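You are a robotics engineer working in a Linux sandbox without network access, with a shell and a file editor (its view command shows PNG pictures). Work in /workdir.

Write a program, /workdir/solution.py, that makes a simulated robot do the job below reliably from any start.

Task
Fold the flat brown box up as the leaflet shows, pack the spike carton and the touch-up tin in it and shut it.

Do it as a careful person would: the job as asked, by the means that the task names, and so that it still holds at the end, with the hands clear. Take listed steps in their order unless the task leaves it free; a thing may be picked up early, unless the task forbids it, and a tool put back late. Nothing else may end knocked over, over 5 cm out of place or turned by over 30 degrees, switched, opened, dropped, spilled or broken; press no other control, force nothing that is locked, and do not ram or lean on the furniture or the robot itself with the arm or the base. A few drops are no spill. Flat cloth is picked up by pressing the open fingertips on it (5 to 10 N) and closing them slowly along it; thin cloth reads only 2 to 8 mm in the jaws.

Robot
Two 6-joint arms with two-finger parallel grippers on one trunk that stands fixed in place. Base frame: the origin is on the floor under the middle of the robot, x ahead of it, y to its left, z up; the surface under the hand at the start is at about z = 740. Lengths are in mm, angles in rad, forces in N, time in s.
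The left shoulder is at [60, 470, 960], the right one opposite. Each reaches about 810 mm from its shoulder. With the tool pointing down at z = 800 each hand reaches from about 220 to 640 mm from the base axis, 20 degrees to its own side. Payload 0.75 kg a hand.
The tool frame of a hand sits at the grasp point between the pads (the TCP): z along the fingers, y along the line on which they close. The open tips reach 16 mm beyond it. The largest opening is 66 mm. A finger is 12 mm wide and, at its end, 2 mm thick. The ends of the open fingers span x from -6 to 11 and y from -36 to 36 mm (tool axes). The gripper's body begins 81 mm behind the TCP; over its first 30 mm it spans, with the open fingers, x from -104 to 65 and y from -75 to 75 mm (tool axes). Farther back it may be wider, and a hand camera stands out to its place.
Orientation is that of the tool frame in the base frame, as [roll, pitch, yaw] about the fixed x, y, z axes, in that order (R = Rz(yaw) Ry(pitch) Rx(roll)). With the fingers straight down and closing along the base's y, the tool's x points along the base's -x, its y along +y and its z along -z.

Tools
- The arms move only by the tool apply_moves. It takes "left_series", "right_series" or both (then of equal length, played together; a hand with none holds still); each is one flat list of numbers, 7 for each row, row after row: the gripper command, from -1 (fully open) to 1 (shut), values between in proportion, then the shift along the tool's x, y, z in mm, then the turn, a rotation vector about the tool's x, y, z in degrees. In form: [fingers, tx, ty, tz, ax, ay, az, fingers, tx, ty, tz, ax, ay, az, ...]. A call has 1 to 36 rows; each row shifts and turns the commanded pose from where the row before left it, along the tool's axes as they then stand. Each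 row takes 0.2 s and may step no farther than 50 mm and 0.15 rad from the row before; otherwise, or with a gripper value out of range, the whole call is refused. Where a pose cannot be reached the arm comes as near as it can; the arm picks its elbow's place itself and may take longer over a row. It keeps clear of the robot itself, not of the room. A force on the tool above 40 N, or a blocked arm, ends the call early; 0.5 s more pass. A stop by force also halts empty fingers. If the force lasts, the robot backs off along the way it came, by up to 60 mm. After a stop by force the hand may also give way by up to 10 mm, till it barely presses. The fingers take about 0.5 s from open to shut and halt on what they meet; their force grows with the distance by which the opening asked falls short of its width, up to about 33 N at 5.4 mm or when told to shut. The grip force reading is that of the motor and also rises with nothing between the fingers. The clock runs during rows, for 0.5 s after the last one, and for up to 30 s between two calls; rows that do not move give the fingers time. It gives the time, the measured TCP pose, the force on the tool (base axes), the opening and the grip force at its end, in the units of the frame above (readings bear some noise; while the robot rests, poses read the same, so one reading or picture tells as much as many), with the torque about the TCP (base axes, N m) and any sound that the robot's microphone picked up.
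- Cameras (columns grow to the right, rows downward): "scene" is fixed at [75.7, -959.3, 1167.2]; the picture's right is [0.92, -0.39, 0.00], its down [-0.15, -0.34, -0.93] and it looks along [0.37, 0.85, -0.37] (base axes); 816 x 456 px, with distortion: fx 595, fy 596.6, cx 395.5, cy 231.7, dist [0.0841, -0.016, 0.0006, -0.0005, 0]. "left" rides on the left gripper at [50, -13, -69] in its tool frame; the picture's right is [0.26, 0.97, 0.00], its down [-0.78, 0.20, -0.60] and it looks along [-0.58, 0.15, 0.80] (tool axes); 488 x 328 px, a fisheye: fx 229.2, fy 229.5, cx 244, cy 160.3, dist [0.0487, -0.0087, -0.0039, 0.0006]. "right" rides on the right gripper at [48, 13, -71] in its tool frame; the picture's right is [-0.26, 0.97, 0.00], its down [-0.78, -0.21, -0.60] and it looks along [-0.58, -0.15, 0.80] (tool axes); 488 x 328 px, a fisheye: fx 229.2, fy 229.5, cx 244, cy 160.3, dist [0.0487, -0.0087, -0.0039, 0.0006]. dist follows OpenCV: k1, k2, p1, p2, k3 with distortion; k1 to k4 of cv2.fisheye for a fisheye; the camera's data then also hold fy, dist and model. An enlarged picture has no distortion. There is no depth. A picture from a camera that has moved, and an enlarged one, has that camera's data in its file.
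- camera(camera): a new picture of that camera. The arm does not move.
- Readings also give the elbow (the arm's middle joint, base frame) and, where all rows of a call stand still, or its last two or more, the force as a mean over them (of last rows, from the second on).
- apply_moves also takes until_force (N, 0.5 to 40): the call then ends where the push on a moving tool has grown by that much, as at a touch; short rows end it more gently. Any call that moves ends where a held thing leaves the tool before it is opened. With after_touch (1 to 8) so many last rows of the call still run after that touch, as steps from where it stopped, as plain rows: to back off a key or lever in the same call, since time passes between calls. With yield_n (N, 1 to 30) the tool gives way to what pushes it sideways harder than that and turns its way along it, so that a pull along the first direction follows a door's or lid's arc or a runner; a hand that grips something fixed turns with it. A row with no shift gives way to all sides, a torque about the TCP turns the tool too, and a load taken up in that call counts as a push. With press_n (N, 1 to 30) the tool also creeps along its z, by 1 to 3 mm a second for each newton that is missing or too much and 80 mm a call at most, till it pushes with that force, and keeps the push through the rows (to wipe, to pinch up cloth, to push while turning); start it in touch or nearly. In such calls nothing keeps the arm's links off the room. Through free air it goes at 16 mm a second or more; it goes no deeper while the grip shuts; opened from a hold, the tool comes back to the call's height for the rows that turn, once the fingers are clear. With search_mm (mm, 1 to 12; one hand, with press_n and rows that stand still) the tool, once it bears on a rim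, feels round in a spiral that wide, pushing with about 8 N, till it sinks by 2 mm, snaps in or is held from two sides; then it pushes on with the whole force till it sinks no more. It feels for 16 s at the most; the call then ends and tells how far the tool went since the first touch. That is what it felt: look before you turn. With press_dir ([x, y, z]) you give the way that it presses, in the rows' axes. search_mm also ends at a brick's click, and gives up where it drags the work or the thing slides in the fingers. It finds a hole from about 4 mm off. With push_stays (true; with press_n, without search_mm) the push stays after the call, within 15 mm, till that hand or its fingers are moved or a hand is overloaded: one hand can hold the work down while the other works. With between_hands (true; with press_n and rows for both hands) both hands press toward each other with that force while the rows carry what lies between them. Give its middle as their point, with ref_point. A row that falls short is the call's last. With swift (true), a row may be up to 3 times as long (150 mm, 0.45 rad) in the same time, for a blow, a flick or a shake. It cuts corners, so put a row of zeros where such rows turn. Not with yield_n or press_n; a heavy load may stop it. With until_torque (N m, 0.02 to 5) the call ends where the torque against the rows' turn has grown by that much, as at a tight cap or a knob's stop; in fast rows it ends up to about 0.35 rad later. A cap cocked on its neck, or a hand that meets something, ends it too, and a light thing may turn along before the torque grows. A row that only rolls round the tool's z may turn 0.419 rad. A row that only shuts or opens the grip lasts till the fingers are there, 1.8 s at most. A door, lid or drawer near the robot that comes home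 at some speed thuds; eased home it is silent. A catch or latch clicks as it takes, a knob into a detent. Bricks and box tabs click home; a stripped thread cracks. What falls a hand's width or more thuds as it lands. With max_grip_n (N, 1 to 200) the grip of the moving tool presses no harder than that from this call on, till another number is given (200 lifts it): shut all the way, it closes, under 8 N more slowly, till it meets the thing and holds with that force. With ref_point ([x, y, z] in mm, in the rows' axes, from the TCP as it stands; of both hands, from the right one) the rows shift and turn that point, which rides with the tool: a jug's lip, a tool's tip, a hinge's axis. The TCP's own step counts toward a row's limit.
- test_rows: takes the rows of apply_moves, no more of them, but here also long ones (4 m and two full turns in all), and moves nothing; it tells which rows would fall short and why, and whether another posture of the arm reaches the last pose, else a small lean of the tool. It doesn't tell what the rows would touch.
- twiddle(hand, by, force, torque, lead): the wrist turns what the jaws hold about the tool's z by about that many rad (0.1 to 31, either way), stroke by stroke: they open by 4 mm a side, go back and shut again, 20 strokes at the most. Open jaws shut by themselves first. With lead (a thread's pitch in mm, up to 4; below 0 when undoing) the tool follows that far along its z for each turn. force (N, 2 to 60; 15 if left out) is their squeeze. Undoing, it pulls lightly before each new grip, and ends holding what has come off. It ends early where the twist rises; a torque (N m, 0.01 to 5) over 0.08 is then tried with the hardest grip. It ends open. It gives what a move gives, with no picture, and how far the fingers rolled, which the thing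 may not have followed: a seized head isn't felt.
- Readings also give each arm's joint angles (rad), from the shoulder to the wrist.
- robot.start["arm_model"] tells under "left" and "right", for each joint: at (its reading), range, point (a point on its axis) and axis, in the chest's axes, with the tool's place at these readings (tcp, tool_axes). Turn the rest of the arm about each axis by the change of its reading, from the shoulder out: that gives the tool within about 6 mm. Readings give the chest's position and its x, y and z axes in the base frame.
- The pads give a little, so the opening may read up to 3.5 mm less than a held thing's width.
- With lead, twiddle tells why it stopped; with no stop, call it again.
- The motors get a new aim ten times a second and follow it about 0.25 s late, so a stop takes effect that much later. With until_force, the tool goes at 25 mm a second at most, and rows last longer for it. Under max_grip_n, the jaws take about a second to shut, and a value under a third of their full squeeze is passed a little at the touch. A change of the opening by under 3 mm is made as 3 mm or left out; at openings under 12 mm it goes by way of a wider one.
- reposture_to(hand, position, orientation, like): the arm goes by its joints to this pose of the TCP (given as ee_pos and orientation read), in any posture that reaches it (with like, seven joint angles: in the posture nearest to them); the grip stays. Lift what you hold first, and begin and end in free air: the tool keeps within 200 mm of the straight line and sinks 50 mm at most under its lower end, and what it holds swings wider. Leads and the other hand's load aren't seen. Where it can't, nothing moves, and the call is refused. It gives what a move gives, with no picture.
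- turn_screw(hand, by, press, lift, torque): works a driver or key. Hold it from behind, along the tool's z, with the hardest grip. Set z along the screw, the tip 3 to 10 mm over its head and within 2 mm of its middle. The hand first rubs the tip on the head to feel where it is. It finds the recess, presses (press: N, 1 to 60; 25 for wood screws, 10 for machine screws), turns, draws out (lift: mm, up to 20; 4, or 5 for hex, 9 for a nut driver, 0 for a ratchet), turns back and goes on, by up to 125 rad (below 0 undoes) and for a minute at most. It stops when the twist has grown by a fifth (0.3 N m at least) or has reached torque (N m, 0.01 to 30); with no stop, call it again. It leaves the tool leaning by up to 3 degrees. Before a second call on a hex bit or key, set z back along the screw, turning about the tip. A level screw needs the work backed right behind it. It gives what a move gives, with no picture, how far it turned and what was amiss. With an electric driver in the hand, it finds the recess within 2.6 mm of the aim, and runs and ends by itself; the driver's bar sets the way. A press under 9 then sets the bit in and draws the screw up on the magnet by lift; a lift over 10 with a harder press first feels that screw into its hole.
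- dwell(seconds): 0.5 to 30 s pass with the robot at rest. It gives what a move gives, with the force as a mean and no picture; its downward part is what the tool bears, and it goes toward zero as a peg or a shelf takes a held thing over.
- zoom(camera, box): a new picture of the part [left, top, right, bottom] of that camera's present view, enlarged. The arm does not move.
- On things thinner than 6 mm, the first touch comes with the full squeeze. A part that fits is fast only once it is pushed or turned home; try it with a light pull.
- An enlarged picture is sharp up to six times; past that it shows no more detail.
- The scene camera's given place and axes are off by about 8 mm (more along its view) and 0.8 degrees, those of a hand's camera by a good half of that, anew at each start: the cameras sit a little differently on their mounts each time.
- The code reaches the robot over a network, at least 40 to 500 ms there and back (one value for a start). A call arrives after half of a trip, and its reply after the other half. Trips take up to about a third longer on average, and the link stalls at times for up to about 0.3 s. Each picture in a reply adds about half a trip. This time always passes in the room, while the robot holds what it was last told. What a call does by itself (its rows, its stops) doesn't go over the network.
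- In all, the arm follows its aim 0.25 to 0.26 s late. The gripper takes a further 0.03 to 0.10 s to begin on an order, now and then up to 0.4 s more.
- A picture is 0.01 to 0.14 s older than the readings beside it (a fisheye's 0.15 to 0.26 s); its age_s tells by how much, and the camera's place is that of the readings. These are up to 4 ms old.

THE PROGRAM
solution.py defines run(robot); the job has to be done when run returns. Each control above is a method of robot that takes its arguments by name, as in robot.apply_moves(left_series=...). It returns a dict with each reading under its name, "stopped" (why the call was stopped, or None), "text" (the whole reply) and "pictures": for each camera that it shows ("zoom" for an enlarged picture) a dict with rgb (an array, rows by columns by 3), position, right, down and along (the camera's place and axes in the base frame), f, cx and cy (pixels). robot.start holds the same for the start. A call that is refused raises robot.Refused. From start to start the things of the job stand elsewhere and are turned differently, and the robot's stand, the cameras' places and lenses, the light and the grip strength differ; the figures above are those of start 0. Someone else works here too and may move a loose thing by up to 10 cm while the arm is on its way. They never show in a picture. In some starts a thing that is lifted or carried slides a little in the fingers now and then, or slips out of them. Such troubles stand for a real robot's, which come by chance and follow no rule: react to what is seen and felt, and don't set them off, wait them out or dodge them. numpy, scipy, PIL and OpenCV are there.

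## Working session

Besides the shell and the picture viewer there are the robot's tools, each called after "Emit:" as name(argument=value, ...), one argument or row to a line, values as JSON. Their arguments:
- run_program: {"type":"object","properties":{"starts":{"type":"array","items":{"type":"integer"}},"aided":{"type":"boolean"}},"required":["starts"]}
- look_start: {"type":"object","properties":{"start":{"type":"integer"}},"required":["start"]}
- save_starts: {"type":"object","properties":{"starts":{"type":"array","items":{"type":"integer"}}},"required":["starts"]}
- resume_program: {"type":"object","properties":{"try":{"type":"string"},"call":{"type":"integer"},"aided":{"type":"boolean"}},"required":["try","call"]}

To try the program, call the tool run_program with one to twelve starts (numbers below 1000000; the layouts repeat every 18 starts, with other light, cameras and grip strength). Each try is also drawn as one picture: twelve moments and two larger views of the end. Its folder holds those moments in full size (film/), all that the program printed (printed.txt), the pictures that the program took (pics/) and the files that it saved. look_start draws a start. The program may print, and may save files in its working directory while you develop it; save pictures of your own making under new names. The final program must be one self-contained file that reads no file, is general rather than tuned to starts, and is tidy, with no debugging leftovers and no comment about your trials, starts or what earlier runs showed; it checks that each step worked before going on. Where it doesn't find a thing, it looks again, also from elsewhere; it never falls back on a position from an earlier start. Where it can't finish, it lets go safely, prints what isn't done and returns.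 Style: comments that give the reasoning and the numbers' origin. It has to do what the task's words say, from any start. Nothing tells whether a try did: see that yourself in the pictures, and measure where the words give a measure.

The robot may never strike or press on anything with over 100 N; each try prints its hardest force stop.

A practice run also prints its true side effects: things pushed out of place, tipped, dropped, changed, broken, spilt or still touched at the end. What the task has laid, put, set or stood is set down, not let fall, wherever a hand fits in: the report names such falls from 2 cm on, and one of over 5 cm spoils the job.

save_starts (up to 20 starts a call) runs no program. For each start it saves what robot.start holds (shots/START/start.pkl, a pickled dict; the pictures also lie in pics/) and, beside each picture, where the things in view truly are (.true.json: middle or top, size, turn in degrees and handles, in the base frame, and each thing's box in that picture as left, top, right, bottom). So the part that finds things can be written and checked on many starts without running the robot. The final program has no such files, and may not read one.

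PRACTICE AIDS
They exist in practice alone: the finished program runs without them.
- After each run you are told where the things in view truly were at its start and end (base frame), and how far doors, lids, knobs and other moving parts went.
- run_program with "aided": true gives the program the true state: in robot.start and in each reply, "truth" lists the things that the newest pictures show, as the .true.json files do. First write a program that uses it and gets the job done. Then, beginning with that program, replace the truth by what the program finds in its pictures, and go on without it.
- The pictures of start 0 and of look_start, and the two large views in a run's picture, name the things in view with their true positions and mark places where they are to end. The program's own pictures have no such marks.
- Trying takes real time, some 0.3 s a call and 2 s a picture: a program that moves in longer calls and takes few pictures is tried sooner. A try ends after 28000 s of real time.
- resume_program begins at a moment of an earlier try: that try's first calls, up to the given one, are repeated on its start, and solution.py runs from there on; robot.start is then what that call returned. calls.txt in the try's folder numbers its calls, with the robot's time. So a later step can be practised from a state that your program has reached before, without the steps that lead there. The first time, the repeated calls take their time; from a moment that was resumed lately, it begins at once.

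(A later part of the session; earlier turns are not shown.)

```bash
cd /workdir; ls dev; wc -l dev/*.py
```

```text
arms.py
arms_old.py
base.py
dry.py
e1.py
e10.py
e11.py
e12.py
e13.py
e14.py
e15.py
e16.py
e17.py
e18.py
e19.py
e2.py
e20.py
e21.py
e22.py
e23.py
e24.py
e25.py
e26.py
e27.py
e28.py
e3.py
e4.py
e5.py
e6.py
e7.py
e8.py
e9.py
geo.py
job.py
job_old.py
last.sh
lib.py
mk.sh
mont.py
off.py
plan.py
rec.py
s1.pkl
s2.pkl
s3.pkl
s4.pkl
s5.pkl
s6.pkl
show.sh
   149 dev/arms.py
   124 dev/arms_old.py
    61 dev/base.py
    34 dev/dry.py
    11 dev/e1.py
    20 dev/e10.py
    51 dev/e11.py
    36 dev/e12.py
    13 dev/e13.py
    42 dev/e14.py
    36 dev/e15.py
    11 dev/e16.py
    15 dev/e17.py
    13 dev/e18.py
    33 dev/e19.py
    21 dev/e2.py
     3 dev/e20.py
    13 dev/e21.py
    15 dev/e22.py
    36 dev/e23.py
    30 dev/e24.py
    31 dev/e25.py
     9 dev/e26.py
    22 dev/e27.py
    42 dev/e28.py
    16 dev/e3.py
    19 dev/e4.py
     7 dev/e5.py
    18 dev/e6.py
    16 dev/e7.py
    22 dev/e8.py
    24 dev/e9.py
    71 dev/geo.py
   277 dev/job.py
   244 dev/job_old.py
     6 dev/lib.py
    15 dev/mont.py
     4 dev/off.py
    22 dev/plan.py
    11 dev/rec.py
  1643 total
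```

```bash
cd /workdir/dev; cat base.py arms.py
```

```text
import numpy as np, cv2, time, pickle, re
from scipy.spatial.transform import Rotation as Rot
from scipy.spatial.distance import cdist
np.set_printoptions(precision=1, suppress=True, linewidth=200)
TABLE = 740.0
TIP = 16.0
def unit(v):
    v = np.asarray(v, float); return v / np.linalg.norm(v)
def rot(axis, deg):
    return Rot.from_rotvec(unit(axis) * np.radians(deg)).as_matrix()
def pose(R, p):
    T = np.eye(4); T[:3, :3] = R; T[:3, 3] = p; return T
def inv(T):
    return pose(T[:3, :3].T, -T[:3, :3].T @ T[:3, 3])
def xf(T, p):
    return np.asarray(p, float) @ T[:3, :3].T + T[:3, 3]
def frame(z, y):
    z = unit(z); y = np.asarray(y, float); y = unit(y - z * (y @ z))
    return np.column_stack([np.cross(y, z), y, z])
def rotvec(R):
    return Rot.from_matrix(R).as_rotvec()
def angle(R):
    return np.degrees(np.linalg.norm(rotvec(R)))
SH = {'left': np.array([60., 470, 960]), 'right': np.array([60., -470, 960])}
UP, FORE, HAND = 305.9, 300.0, 200.0
def ik(side, T):
    """joint angles (waist azimuth, elbow stretch 0..1, forearm roll, wrist pitch, wrist roll) in deg"""
    R = T[:3, :3]; w = T[:3, 3] - HAND * R[:, 2] - SH[side]
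    az = np.arctan2(w[1], w[0]); r = np.hypot(w[0], w[1]); d = np.hypot(r, w[2])
    c = np.clip((d * d + FORE**2 - UP**2) / (2 * d * FORE), -1, 1)
    el = np.arctan2(w[2], r) - np.arccos(c)
    fx = np.array([np.cos(el) * np.cos(az), np.cos(el) * np.sin(az), np.sin(el)])
    fy = np.array([-np.sin(az), np.cos(az), 0]); fz = np.cross(fx, fy)
    z = R[:, 2]
    pitch = np.arccos(np.clip(z @ fx, -1, 1)); roll = np.arctan2(z @ fy, -z @ fz)
    ax = np.cos(roll) * fy + np.sin(roll) * fz
    y = R[:, 1]
    spin = np.arctan2(np.cross(ax, y) @ z, ax @ y)
    return np.array([np.degrees(az), d, np.degrees(roll), np.degrees(pitch), np.degrees(spin)])
def fk(side, q):
    """q (deg): azimuth, upper arm elevation, elbow bend, forearm roll, wrist pitch, wrist roll"""
    az, up, bend, roll, pitch, spin = np.radians(q)
    d = lambda e: np.array([np.cos(e) * np.cos(az), np.cos(e) * np.sin(az), np.sin(e)])
    fx = d(up - bend); fy = np.array([-np.sin(az), np.cos(az), 0]); fz = np.cross(fx, fy)
    ax = np.cos(roll) * fy + np.sin(roll) * fz
    z = np.cos(pitch) * fx + np.sin(pitch) * np.cross(ax, fx)
    y = np.cos(spin) * ax + np.sin(spin) * np.cross(z, ax)
    return pose(np.column_stack([np.cross(y, z), y, z]), SH[side] + UP * d(up) + FORE * fx + HAND * z)
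def joints(side, T):
    az, d, roll, pitch, spin = ik(side, T)
    w = T[:3, 3] - HAND * T[:3, 2] - SH[side]
    up = np.arctan2(w[2], np.hypot(w[0], w[1])) + np.arccos(np.clip((d * d + UP**2 - FORE**2) / (2 * d * UP), -1, 1))
    bend = np.pi - np.arccos(np.clip((UP**2 + FORE**2 - d * d) / (2 * UP * FORE), -1, 1))
    return np.array([az, np.degrees(up), np.degrees(bend), roll, pitch, spin])
def jac(side, q, tip=0.0):
    """6x6: mm and rad of the tool per rad of each joint"""
    T = fk(side, q); J = np.zeros((6, 6))
    for i in range(6):
        U = fk(side, q + 0.01 * np.eye(6)[i])
        J[:, i] = np.r_[xf(U, [0, 0, tip]) - xf(T, [0, 0, tip]), rotvec(U[:3, :3] @ T[:3, :3].T)] / np.radians(0.01)
    return J
SIDES = ('left', 'right')
LOG = open('log.txt', 'w')
REC = []; STATES = {}
def log(*a):
    print(*a, file=LOG, flush=True)
def between(A, B, s):
    R = A[:3, :3] @ Rot.from_rotvec(s * rotvec(A[:3, :3].T @ B[:3, :3])).as_matrix()
    return pose(R, A[:3, 3] + s * (B[:3, 3] - A[:3, 3]))
def apart(A, B, mm, deg):
    return max(np.linalg.norm(A[:3, 3] - B[:3, 3]) / mm, angle(A[:3, :3].T @ B[:3, :3]) / deg)
DEAD = np.array([0.15, 0.8, 0.4, 0.2, 0.3, 0.15])
STIFF = np.array([60., 290, 300, 24, 140, 12])
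class Arms:
    def __init__(s, robot, state=None):
        s.robot = robot; s.r = robot.start; s.T = {}
        s.take(robot.start)
        s.cmd = {h: s.at(h) for h in SIDES}; s.grip = {h: -1.0 for h in SIDES}; s.n = 0
        s.load = {h: np.zeros(3) for h in SIDES}; s.aim = dict(s.cmd); s.fr = {h: np.zeros(6) for h in SIDES}
        s.scene = robot.start.get('pictures', {}).get('scene')
        if isinstance(state, tuple):
            import glob
            s.__dict__.update(pickle.load(open(glob.glob('/workdir/runs/%s*/states.pkl' % state[0])[-1], 'rb'))[state[1]])
        elif state: s.__dict__.update(pickle.load(open(state, 'rb')))
        s.take(robot.start)
    def take(s, r):
        if 'left_ee_pos' in r: s.r = r
        for t in r.get('truth') or []: s.T[t['name'].replace('flat brown box ', '')] = t
    def at(s, h):
        return pose(Rot.from_euler('xyz', s.r[h + '_orientation']).as_matrix(), s.r[h + '_ee_pos'])
    def force(s, h): return np.array(s.r[h + '_ft_force'])
    def box(s):
        b = s.T['flat brown box']
        return pose(rot([0, 0, 1], b['yaw']), [b['centre'][0], b['centre'][1], TABLE])
    def angles(s):
        b = s.T['flat brown box']
        out = 'box%s y%d t%d ' % (I(b['centre']), b['yaw'], b['tilt'])
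        for n, t in sorted(s.T.items()):
            if 'now' in t and abs(t['now']) > 0.7: out += ''.join(w[0] for w in n.split()).upper() + '=%.0f ' % t['now']
        return out
    def command(s, h, T, load):
        """the pose to ask for, so that the soft, sticky joints bring the tip to T while it pushes with load"""
        q = joints(h, T)
        return fk(h, q + DEAD * s.fr[h] + np.degrees(jac(h, q, TIP)[:3].T @ load / 1000 / STIFF))
    def go(s, left=None, right=None, step=30.0, turn=7.0, hold=0, learn=False, swing=False, push={}, press=None, along=None, carrying=False, **kw):
        """each hand: a pose, or a list of poses / (pose, grip) / grip; k-th entries are reached together"""
        s.mark()
        way = {h: w if isinstance(w, list) else [w] for h, w in (('left', left), ('right', right)) if w is not None}
        rows = {h: [] for h in way}; cur = {h: s.aim[h] for h in way}; g = dict(s.grip)
        for k in range(max(len(w) for w in way.values())):
            tgt = {}; n = 1
            for h, w in way.items():
                e = w[k] if k < len(w) else cur[h]
                if isinstance(e, tuple): e, g[h] = e
                elif np.isscalar(e): g[h] = e; e = cur[h]
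                tgt[h] = e
            if swing:
                Q = {h: (joints(h, cur[h]), joints(h, tgt[h])) for h in way}
                at = lambda h, t: fk(h, Q[h][0] + t * (Q[h][1] - Q[h][0]))
            else: at = lambda h, t: between(cur[h], tgt[h], t)
            for h in way:
                Ts = [at(h, t) for t in np.linspace(0, 1, 11 if swing else 2)]
                for a, b in zip(Ts, Ts[1:]): n = max(n, int(np.ceil((len(Ts) - 1) * apart(a, b, step, turn) - 1e-6)))
            for h in way: rows[h] += [(at(h, (i + 1) / n), g[h]) for i in range(n)]
            cur = tgt
        N = len(next(iter(rows.values())))
        want = {h: np.array(push.get(h, s.load[h]), float) for h in way}; down = {}
        if press:
            down = {h: s.aim[h][:3, 2] if along is None else unit(along) for h in way}
            want = {h: w + (press - w @ down[h]) * down[h] for h, w in want.items()}
            kw['press_n'] = press
            if along is not None: kw['press_dir'] = (s.cmd[next(iter(way))][:3, :3].T @ unit(along)).tolist()
        todo = []
        for k in range(N + hold):
            for h in way:
                T, s.grip[h] = rows[h][min(k, N - 1)]
                if not press: s.fr[h] = np.clip(s.fr[h] + (joints(h, T) - joints(h, s.aim[h])) / 0.3, -1, 1)
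                s.aim[h] = T; s.load[h] = s.load[h] + (want[h] - s.load[h]) / max(N - k, 1)
            todo.append({h: (s.command(h, s.aim[h], s.load[h]), s.grip[h]) for h in way})
        why = s.send(todo, down, carrying, kw)
        if why: return why
        for h in way:
            off = s.at(h)[:3, 3] - s.aim[h][:3, 3]
            if press: s.aim[h] = moved(s.aim[h], (off @ down[h]) * down[h]); s.cmd[h] = s.command(h, s.aim[h], s.load[h])
            elif learn: s.cmd[h] = moved(s.cmd[h], off)
    def send(s, todo, down, carrying, kw):
        slips = 0
        while todo:
            args = {h + '_series': [] for h in todo[0]}; sent = []
            while todo and len(sent) < 36:
                n = int(max(apart(s.cmd[h], T, 46, 8.2) for h, (T, _) in todo[0].items())) + 1
                for h, (T, grip) in todo[0].items():
                    T = between(s.cmd[h], T, 1 / n); R = s.cmd[h][:3, :3]; shift = T[:3, 3] - s.cmd[h][:3, 3]; s.cmd[h] = T
                    if down: shift -= (shift @ down[h]) * down[h]
                    args[h + '_series'] += [float(grip), *(R.T @ shift).tolist(), *np.degrees(rotvec(R.T @ T[:3, :3])).tolist()]
                sent.append(todo.pop(0) if n == 1 else todo[0])
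            r = s.robot.apply_moves(**args, **kw); s.take(r); s.n += 1
            extra = [l for l in r['text'].split('\n') if l and not l.startswith(('t:', 'left_', 'right_', 'chest', 'left joints', 'right joints', 'stops so far'))]
            REC.append((s.n, dict(s.cmd), dict(s.aim), {k: v for k, v in r.items() if k != 'pictures'})); pickle.dump(REC, open('rec.pkl', 'wb'))
            if extra: log('   !!', s.n, extra)
            why = r['stopped'] or ('out of reach' if 'out of reach' in r['text'] else None)
            if why:
                s.cmd = {h: s.at(h) for h in SIDES}; slips += 1
                if 'left the tool' in why and not carrying and slips < 6:
                    todo = sent[int(re.search(r'row (\d+)', why)[1]) - 1:] + todo
                    idle = {h: (s.command(h, s.aim[h], 0.85 * s.load[h]), s.grip[h]) for h in SIDES if not down}
                    todo = [{**idle, **row} for row in todo[:1] + todo]
                    continue
                for h in SIDES: s.aim[h] = s.cmd[h]; s.fr[h] = np.zeros(6); s.load[h] = np.zeros(3)
                return why
    def rep(s, tag='', hands=SIDES):
        o = '%s #%d ' % (tag, s.n); s.mark()
        for h in hands:
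            B = s.box(); R = B[:3, :3].T
            o += '%s p%s e%s F%s ' % (h[0].upper(), I(xf(inv(B) @ s.at(h), [0, 0, TIP])), I(R @ (xf(s.at(h), [0, 0, TIP]) - xf(s.aim[h], [0, 0, TIP]))), I(R @ s.force(h)))
        log(o + s.angles())
    def pic(s, cam, box=None):
        s.mark()
        r = s.robot.camera(camera=cam) if box is None else s.robot.zoom(camera=cam, box=[int(v) for v in box])
        s.take(r); s.n += 1
        return r['pictures'][cam if box is None else 'zoom']
    def mark(s):
        STATES[s.n] = {k: (dict(v) if k != 'scene' and isinstance(v, dict) else v) for k in 'load cmd aim fr grip n scene T'.split() for v in [getattr(s, k)]}
        pickle.dump(STATES, open('states.pkl', 'wb'))
    def save(s, name):
        pickle.dump({k: getattr(s, k) for k in 'load cmd aim fr grip n scene T'.split()}, open(name + '.pkl', 'wb')); log('saved', name, 'at call', s.n)
def project(c, P):
    P = np.atleast_2d(P) - c['position']
    x, y, z = P @ c['right'], P @ c['down'], P @ c['along']
    f, fy = c['f'], c.get('fy', c['f']); k = c.get('dist')
    if c.get('model') == 'fisheye':
        r = np.hypot(x, y) + 1e-9; t = np.arctan2(r, z)
        d = t * (1 + k[0] * t**2 + k[1] * t**4 + k[2] * t**6 + k[3] * t**8) / r
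        return np.stack([c['cx'] + f * x * d, c['cy'] + fy * y * d], -1)
    x, y = x / z, y / z
    if k is not None:
        r2 = x * x + y * y; d = 1 + k[0] * r2 + k[1] * r2**2 + k[4] * r2**3
        x, y = x * d + 2 * k[2] * x * y + k[3] * (r2 + 2 * x * x), y * d + k[2] * (r2 + 2 * y * y) + 2 * k[3] * x * y
    return np.stack([c['cx'] + f * x, c['cy'] + fy * y], -1)
def tip_pose(p, z, y):
    R = frame(z, y); return pose(R, np.asarray(p, float) - TIP * R[:, 2])
def moved(T, d):
    T = T.copy(); T[:3, 3] += d; return T
def I(v): return '(' + ','.join('%d' % round(x) for x in v) + ')'
def lean(d, deg): return np.r_[unit(d) * np.sin(np.radians(deg)), -np.cos(np.radians(deg))]
def look(A, p, w=150):
    c = A.scene
    u, v = project(c, p)[0]; h = w * 0.56
    u = np.clip(u, w, 816 - w); v = np.clip(v, h, 456 - h)
    return A.pic('scene', [u - w, v - h, u + w, v + h])
```

```bash
cd /workdir/dev; cat geo.py
```

```text
# panel: parent, point on the hinge, outward direction when flat, outline (flat blank, mm)
def mirrored(P): return [(-x, y) for x, y in P][::-1]
def both(P): return P + mirrored(P)
PANELS = {'floor': (None, (0, 0), (0, 1), both([(86.5, -81.5), (86.5, 81.5)])),
          'front': ('floor', (0, -81.5), (0, -1), both([(86.5, -134.6), (86.5, -81.5)])),
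          'top': ('front', (0, -134.6), (0, -1), both([(81.5, -141.5), (81.5, -134.6)])),
          'inner': ('top', (0, -141.5), (0, -1), both([(79.5, -189), (81.5, -141.5)])),
          'back': ('floor', (0, 81.5), (0, 1), both([(86.5, 81.5), (86.5, 134.6)])),
          'lid': ('back', (0, 134.6), (0, 1), both([(82.5, 134.6), (82.5, 287.5)])),
          'flap': ('lid', (0, 287.5), (0, 1), both([(78, 287.5), (66, 333.5)]))}
for s_, n_ in ((1, 'R'), (-1, 'L')):
    m_ = (lambda P: P) if s_ > 0 else mirrored
    PANELS['side' + n_] = ('floor', (86.5 * s_, 0), (s_, 0), m_([(86.5, -78.3), (139.5, -78.3), (139.5, 78.3), (86.5, 78.3)]))
    PANELS['fear' + n_] = ('side' + n_, (113 * s_, -78.3), (0, -1), m_([(89, -136.5), (127, -136.5), (137, -118), (137, -78.3), (89, -78.3)]))
    PANELS['bear' + n_] = ('side' + n_, (113 * s_, 78.3), (0, 1), m_([(89, 78.3), (137, 78.3), (137, 118), (127, 136.5), (89, 136.5)]))
    PANELS['wing' + n_] = ('lid', (82 * s_, 227), (s_, 0), m_([(82, 141), (92, 142), (104, 151), (114, 163), (128.5, 190), (128.5, 264), (82, 281)]))
TRUE = {'front': 'front wall', 'top': 'wall top', 'inner': 'inner wall', 'back': 'back wall', 'lid': 'lid', 'flap': 'lid flap',
        'sideR': 'right side', 'sideL': 'left side', 'fearR': 'right front ear', 'fearL': 'left front ear',
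        'bearR': 'right back ear', 'bearL': 'left back ear', 'wingR': 'right lid wing', 'wingL': 'left lid wing'}
MID = 1.5
def placed(ang):
    """box-frame transform of each panel's flat coordinates for the given fold angles"""
    out = {'floor': np.eye(4)}
    for n, (par, h, d, _) in PANELS.items():
        if par:
            R = rot([d[1], -d[0], 0], ang.get(n, 0)); h = np.array([*h, MID])
            out[n] = out[par] @ pose(R, h - R @ h)
    return out
def fill(P, step):
    P = np.array(P, float); pts = []
    for a, b in zip(P, np.roll(P, -1, 0)):
        pts += list(np.linspace(a, b, int(np.linalg.norm(b - a) / step) + 2)[:-1])
    lo, hi = P.min(0), P.max(0)
    for x in np.arange(lo[0] + step, hi[0] - step / 2, step):
        for y in np.arange(lo[1] + step, hi[1] - step / 2, step):
            if cv2.pointPolygonTest(P.astype(np.float32), (x, y), False) > 0: pts.append((x, y))
    return np.c_[np.array(pts), np.full(len(pts), MID)]
CLOUD = {n: fill(p[3], 12) for n, p in PANELS.items()}
def card(B, ang, skip=()):
    Ts = placed(ang); P = np.vstack([xf(Ts[n], CLOUD[n]) for n in PANELS if n not in skip])
    return xf(B, P[P[:, 2] > 6])
def balls(w):
    """the hand as spheres (x, y, z, radius; tool frame) at opening w: fingers first, then the body"""
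    f = [(2, 2, 12, 5), (2, 4, 2, 7), (1, 8, -12, 10), (7, 13, -32, 12), (-7, 13, -32, 12), (14, 15, -55, 14), (-14, 15, -55, 14), (16, 18, -75, 16), (-16, 18, -75, 16)]
    f = [(x, s * (y + w / 2), z, r) for s in (1, -1) for x, y, z, r in f]
    b = [(x, y, -97, 18) for x in (-12, 12) for y in (-58, -30, 0, 30, 58)]
    b += [(56, 0, -74, 24), (40, 0, -100, 22), (-80, 0, -112, 30), (-50, 0, -115, 28), (0, 0, -130, 44), (0, 0, -165, 42), (0, 0, -200, 44)]
    return np.array(f + b, float)
NF = 18
def body(h, T, w):
    S = balls(w); P = xf(T, S[:, :3]); q = joints(h, T)
    az, e = np.radians([q[0], q[1] - q[2]]); fx = np.array([np.cos(e) * np.cos(az), np.cos(e) * np.sin(az), np.sin(e)])
    return np.r_[np.c_[P, S[:, 3]], [[*(P[-1] - k * fx), 36] for k in (50, 100, 150, 200)]]
def gap(S, U):
    return (cdist(S[:, :3], U[:, :3]) - S[:, 3:] - U[:, 3]).min()
def ease(h, T):
    """how far (about mm) the pose is from the arm's limits"""
    az, d, roll, pitch, spin = ik(h, T)
    return min(595 - d, 6 * (joints(h, T)[1] - 11), d - 180, 2 * (pitch - 18), 2 * (120 - pitch), 2 * (110 - abs(roll)), 2 * (165 - abs(spin)))
def room(S):
    """clearance of the hand's body from the table, the robot's base plate and the leaflet"""
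    b = S[NF:]
    plate = np.hypot(np.maximum(S[:, 0] - 177, 0), np.maximum(S[:, 2] - 835, 0)) - S[:, 3]
    return min((b[:, 2] - b[:, 3] - TABLE).min(), plate.min(), (650 + 0.3 * (S[:, 2] - TABLE) - S[:, 0] - S[:, 3]).min())
def finger(p, z, out, flip, w=66):
    """pose with the tip of the finger on the side `out` at p"""
    R = frame(z, flip * np.asarray(out, float))
    return pose(R, np.asarray(p, float) - TIP * R[:, 2] - flip * w / 2 * R[:, 1] - 2 * R[:, 0])
OTHER = {'left': 'right', 'right': 'left'}
def true_angles(A):
    return {n: A.T[t]['now'] for n, t in TRUE.items() if t in A.T and 'now' in A.T[t]}
```

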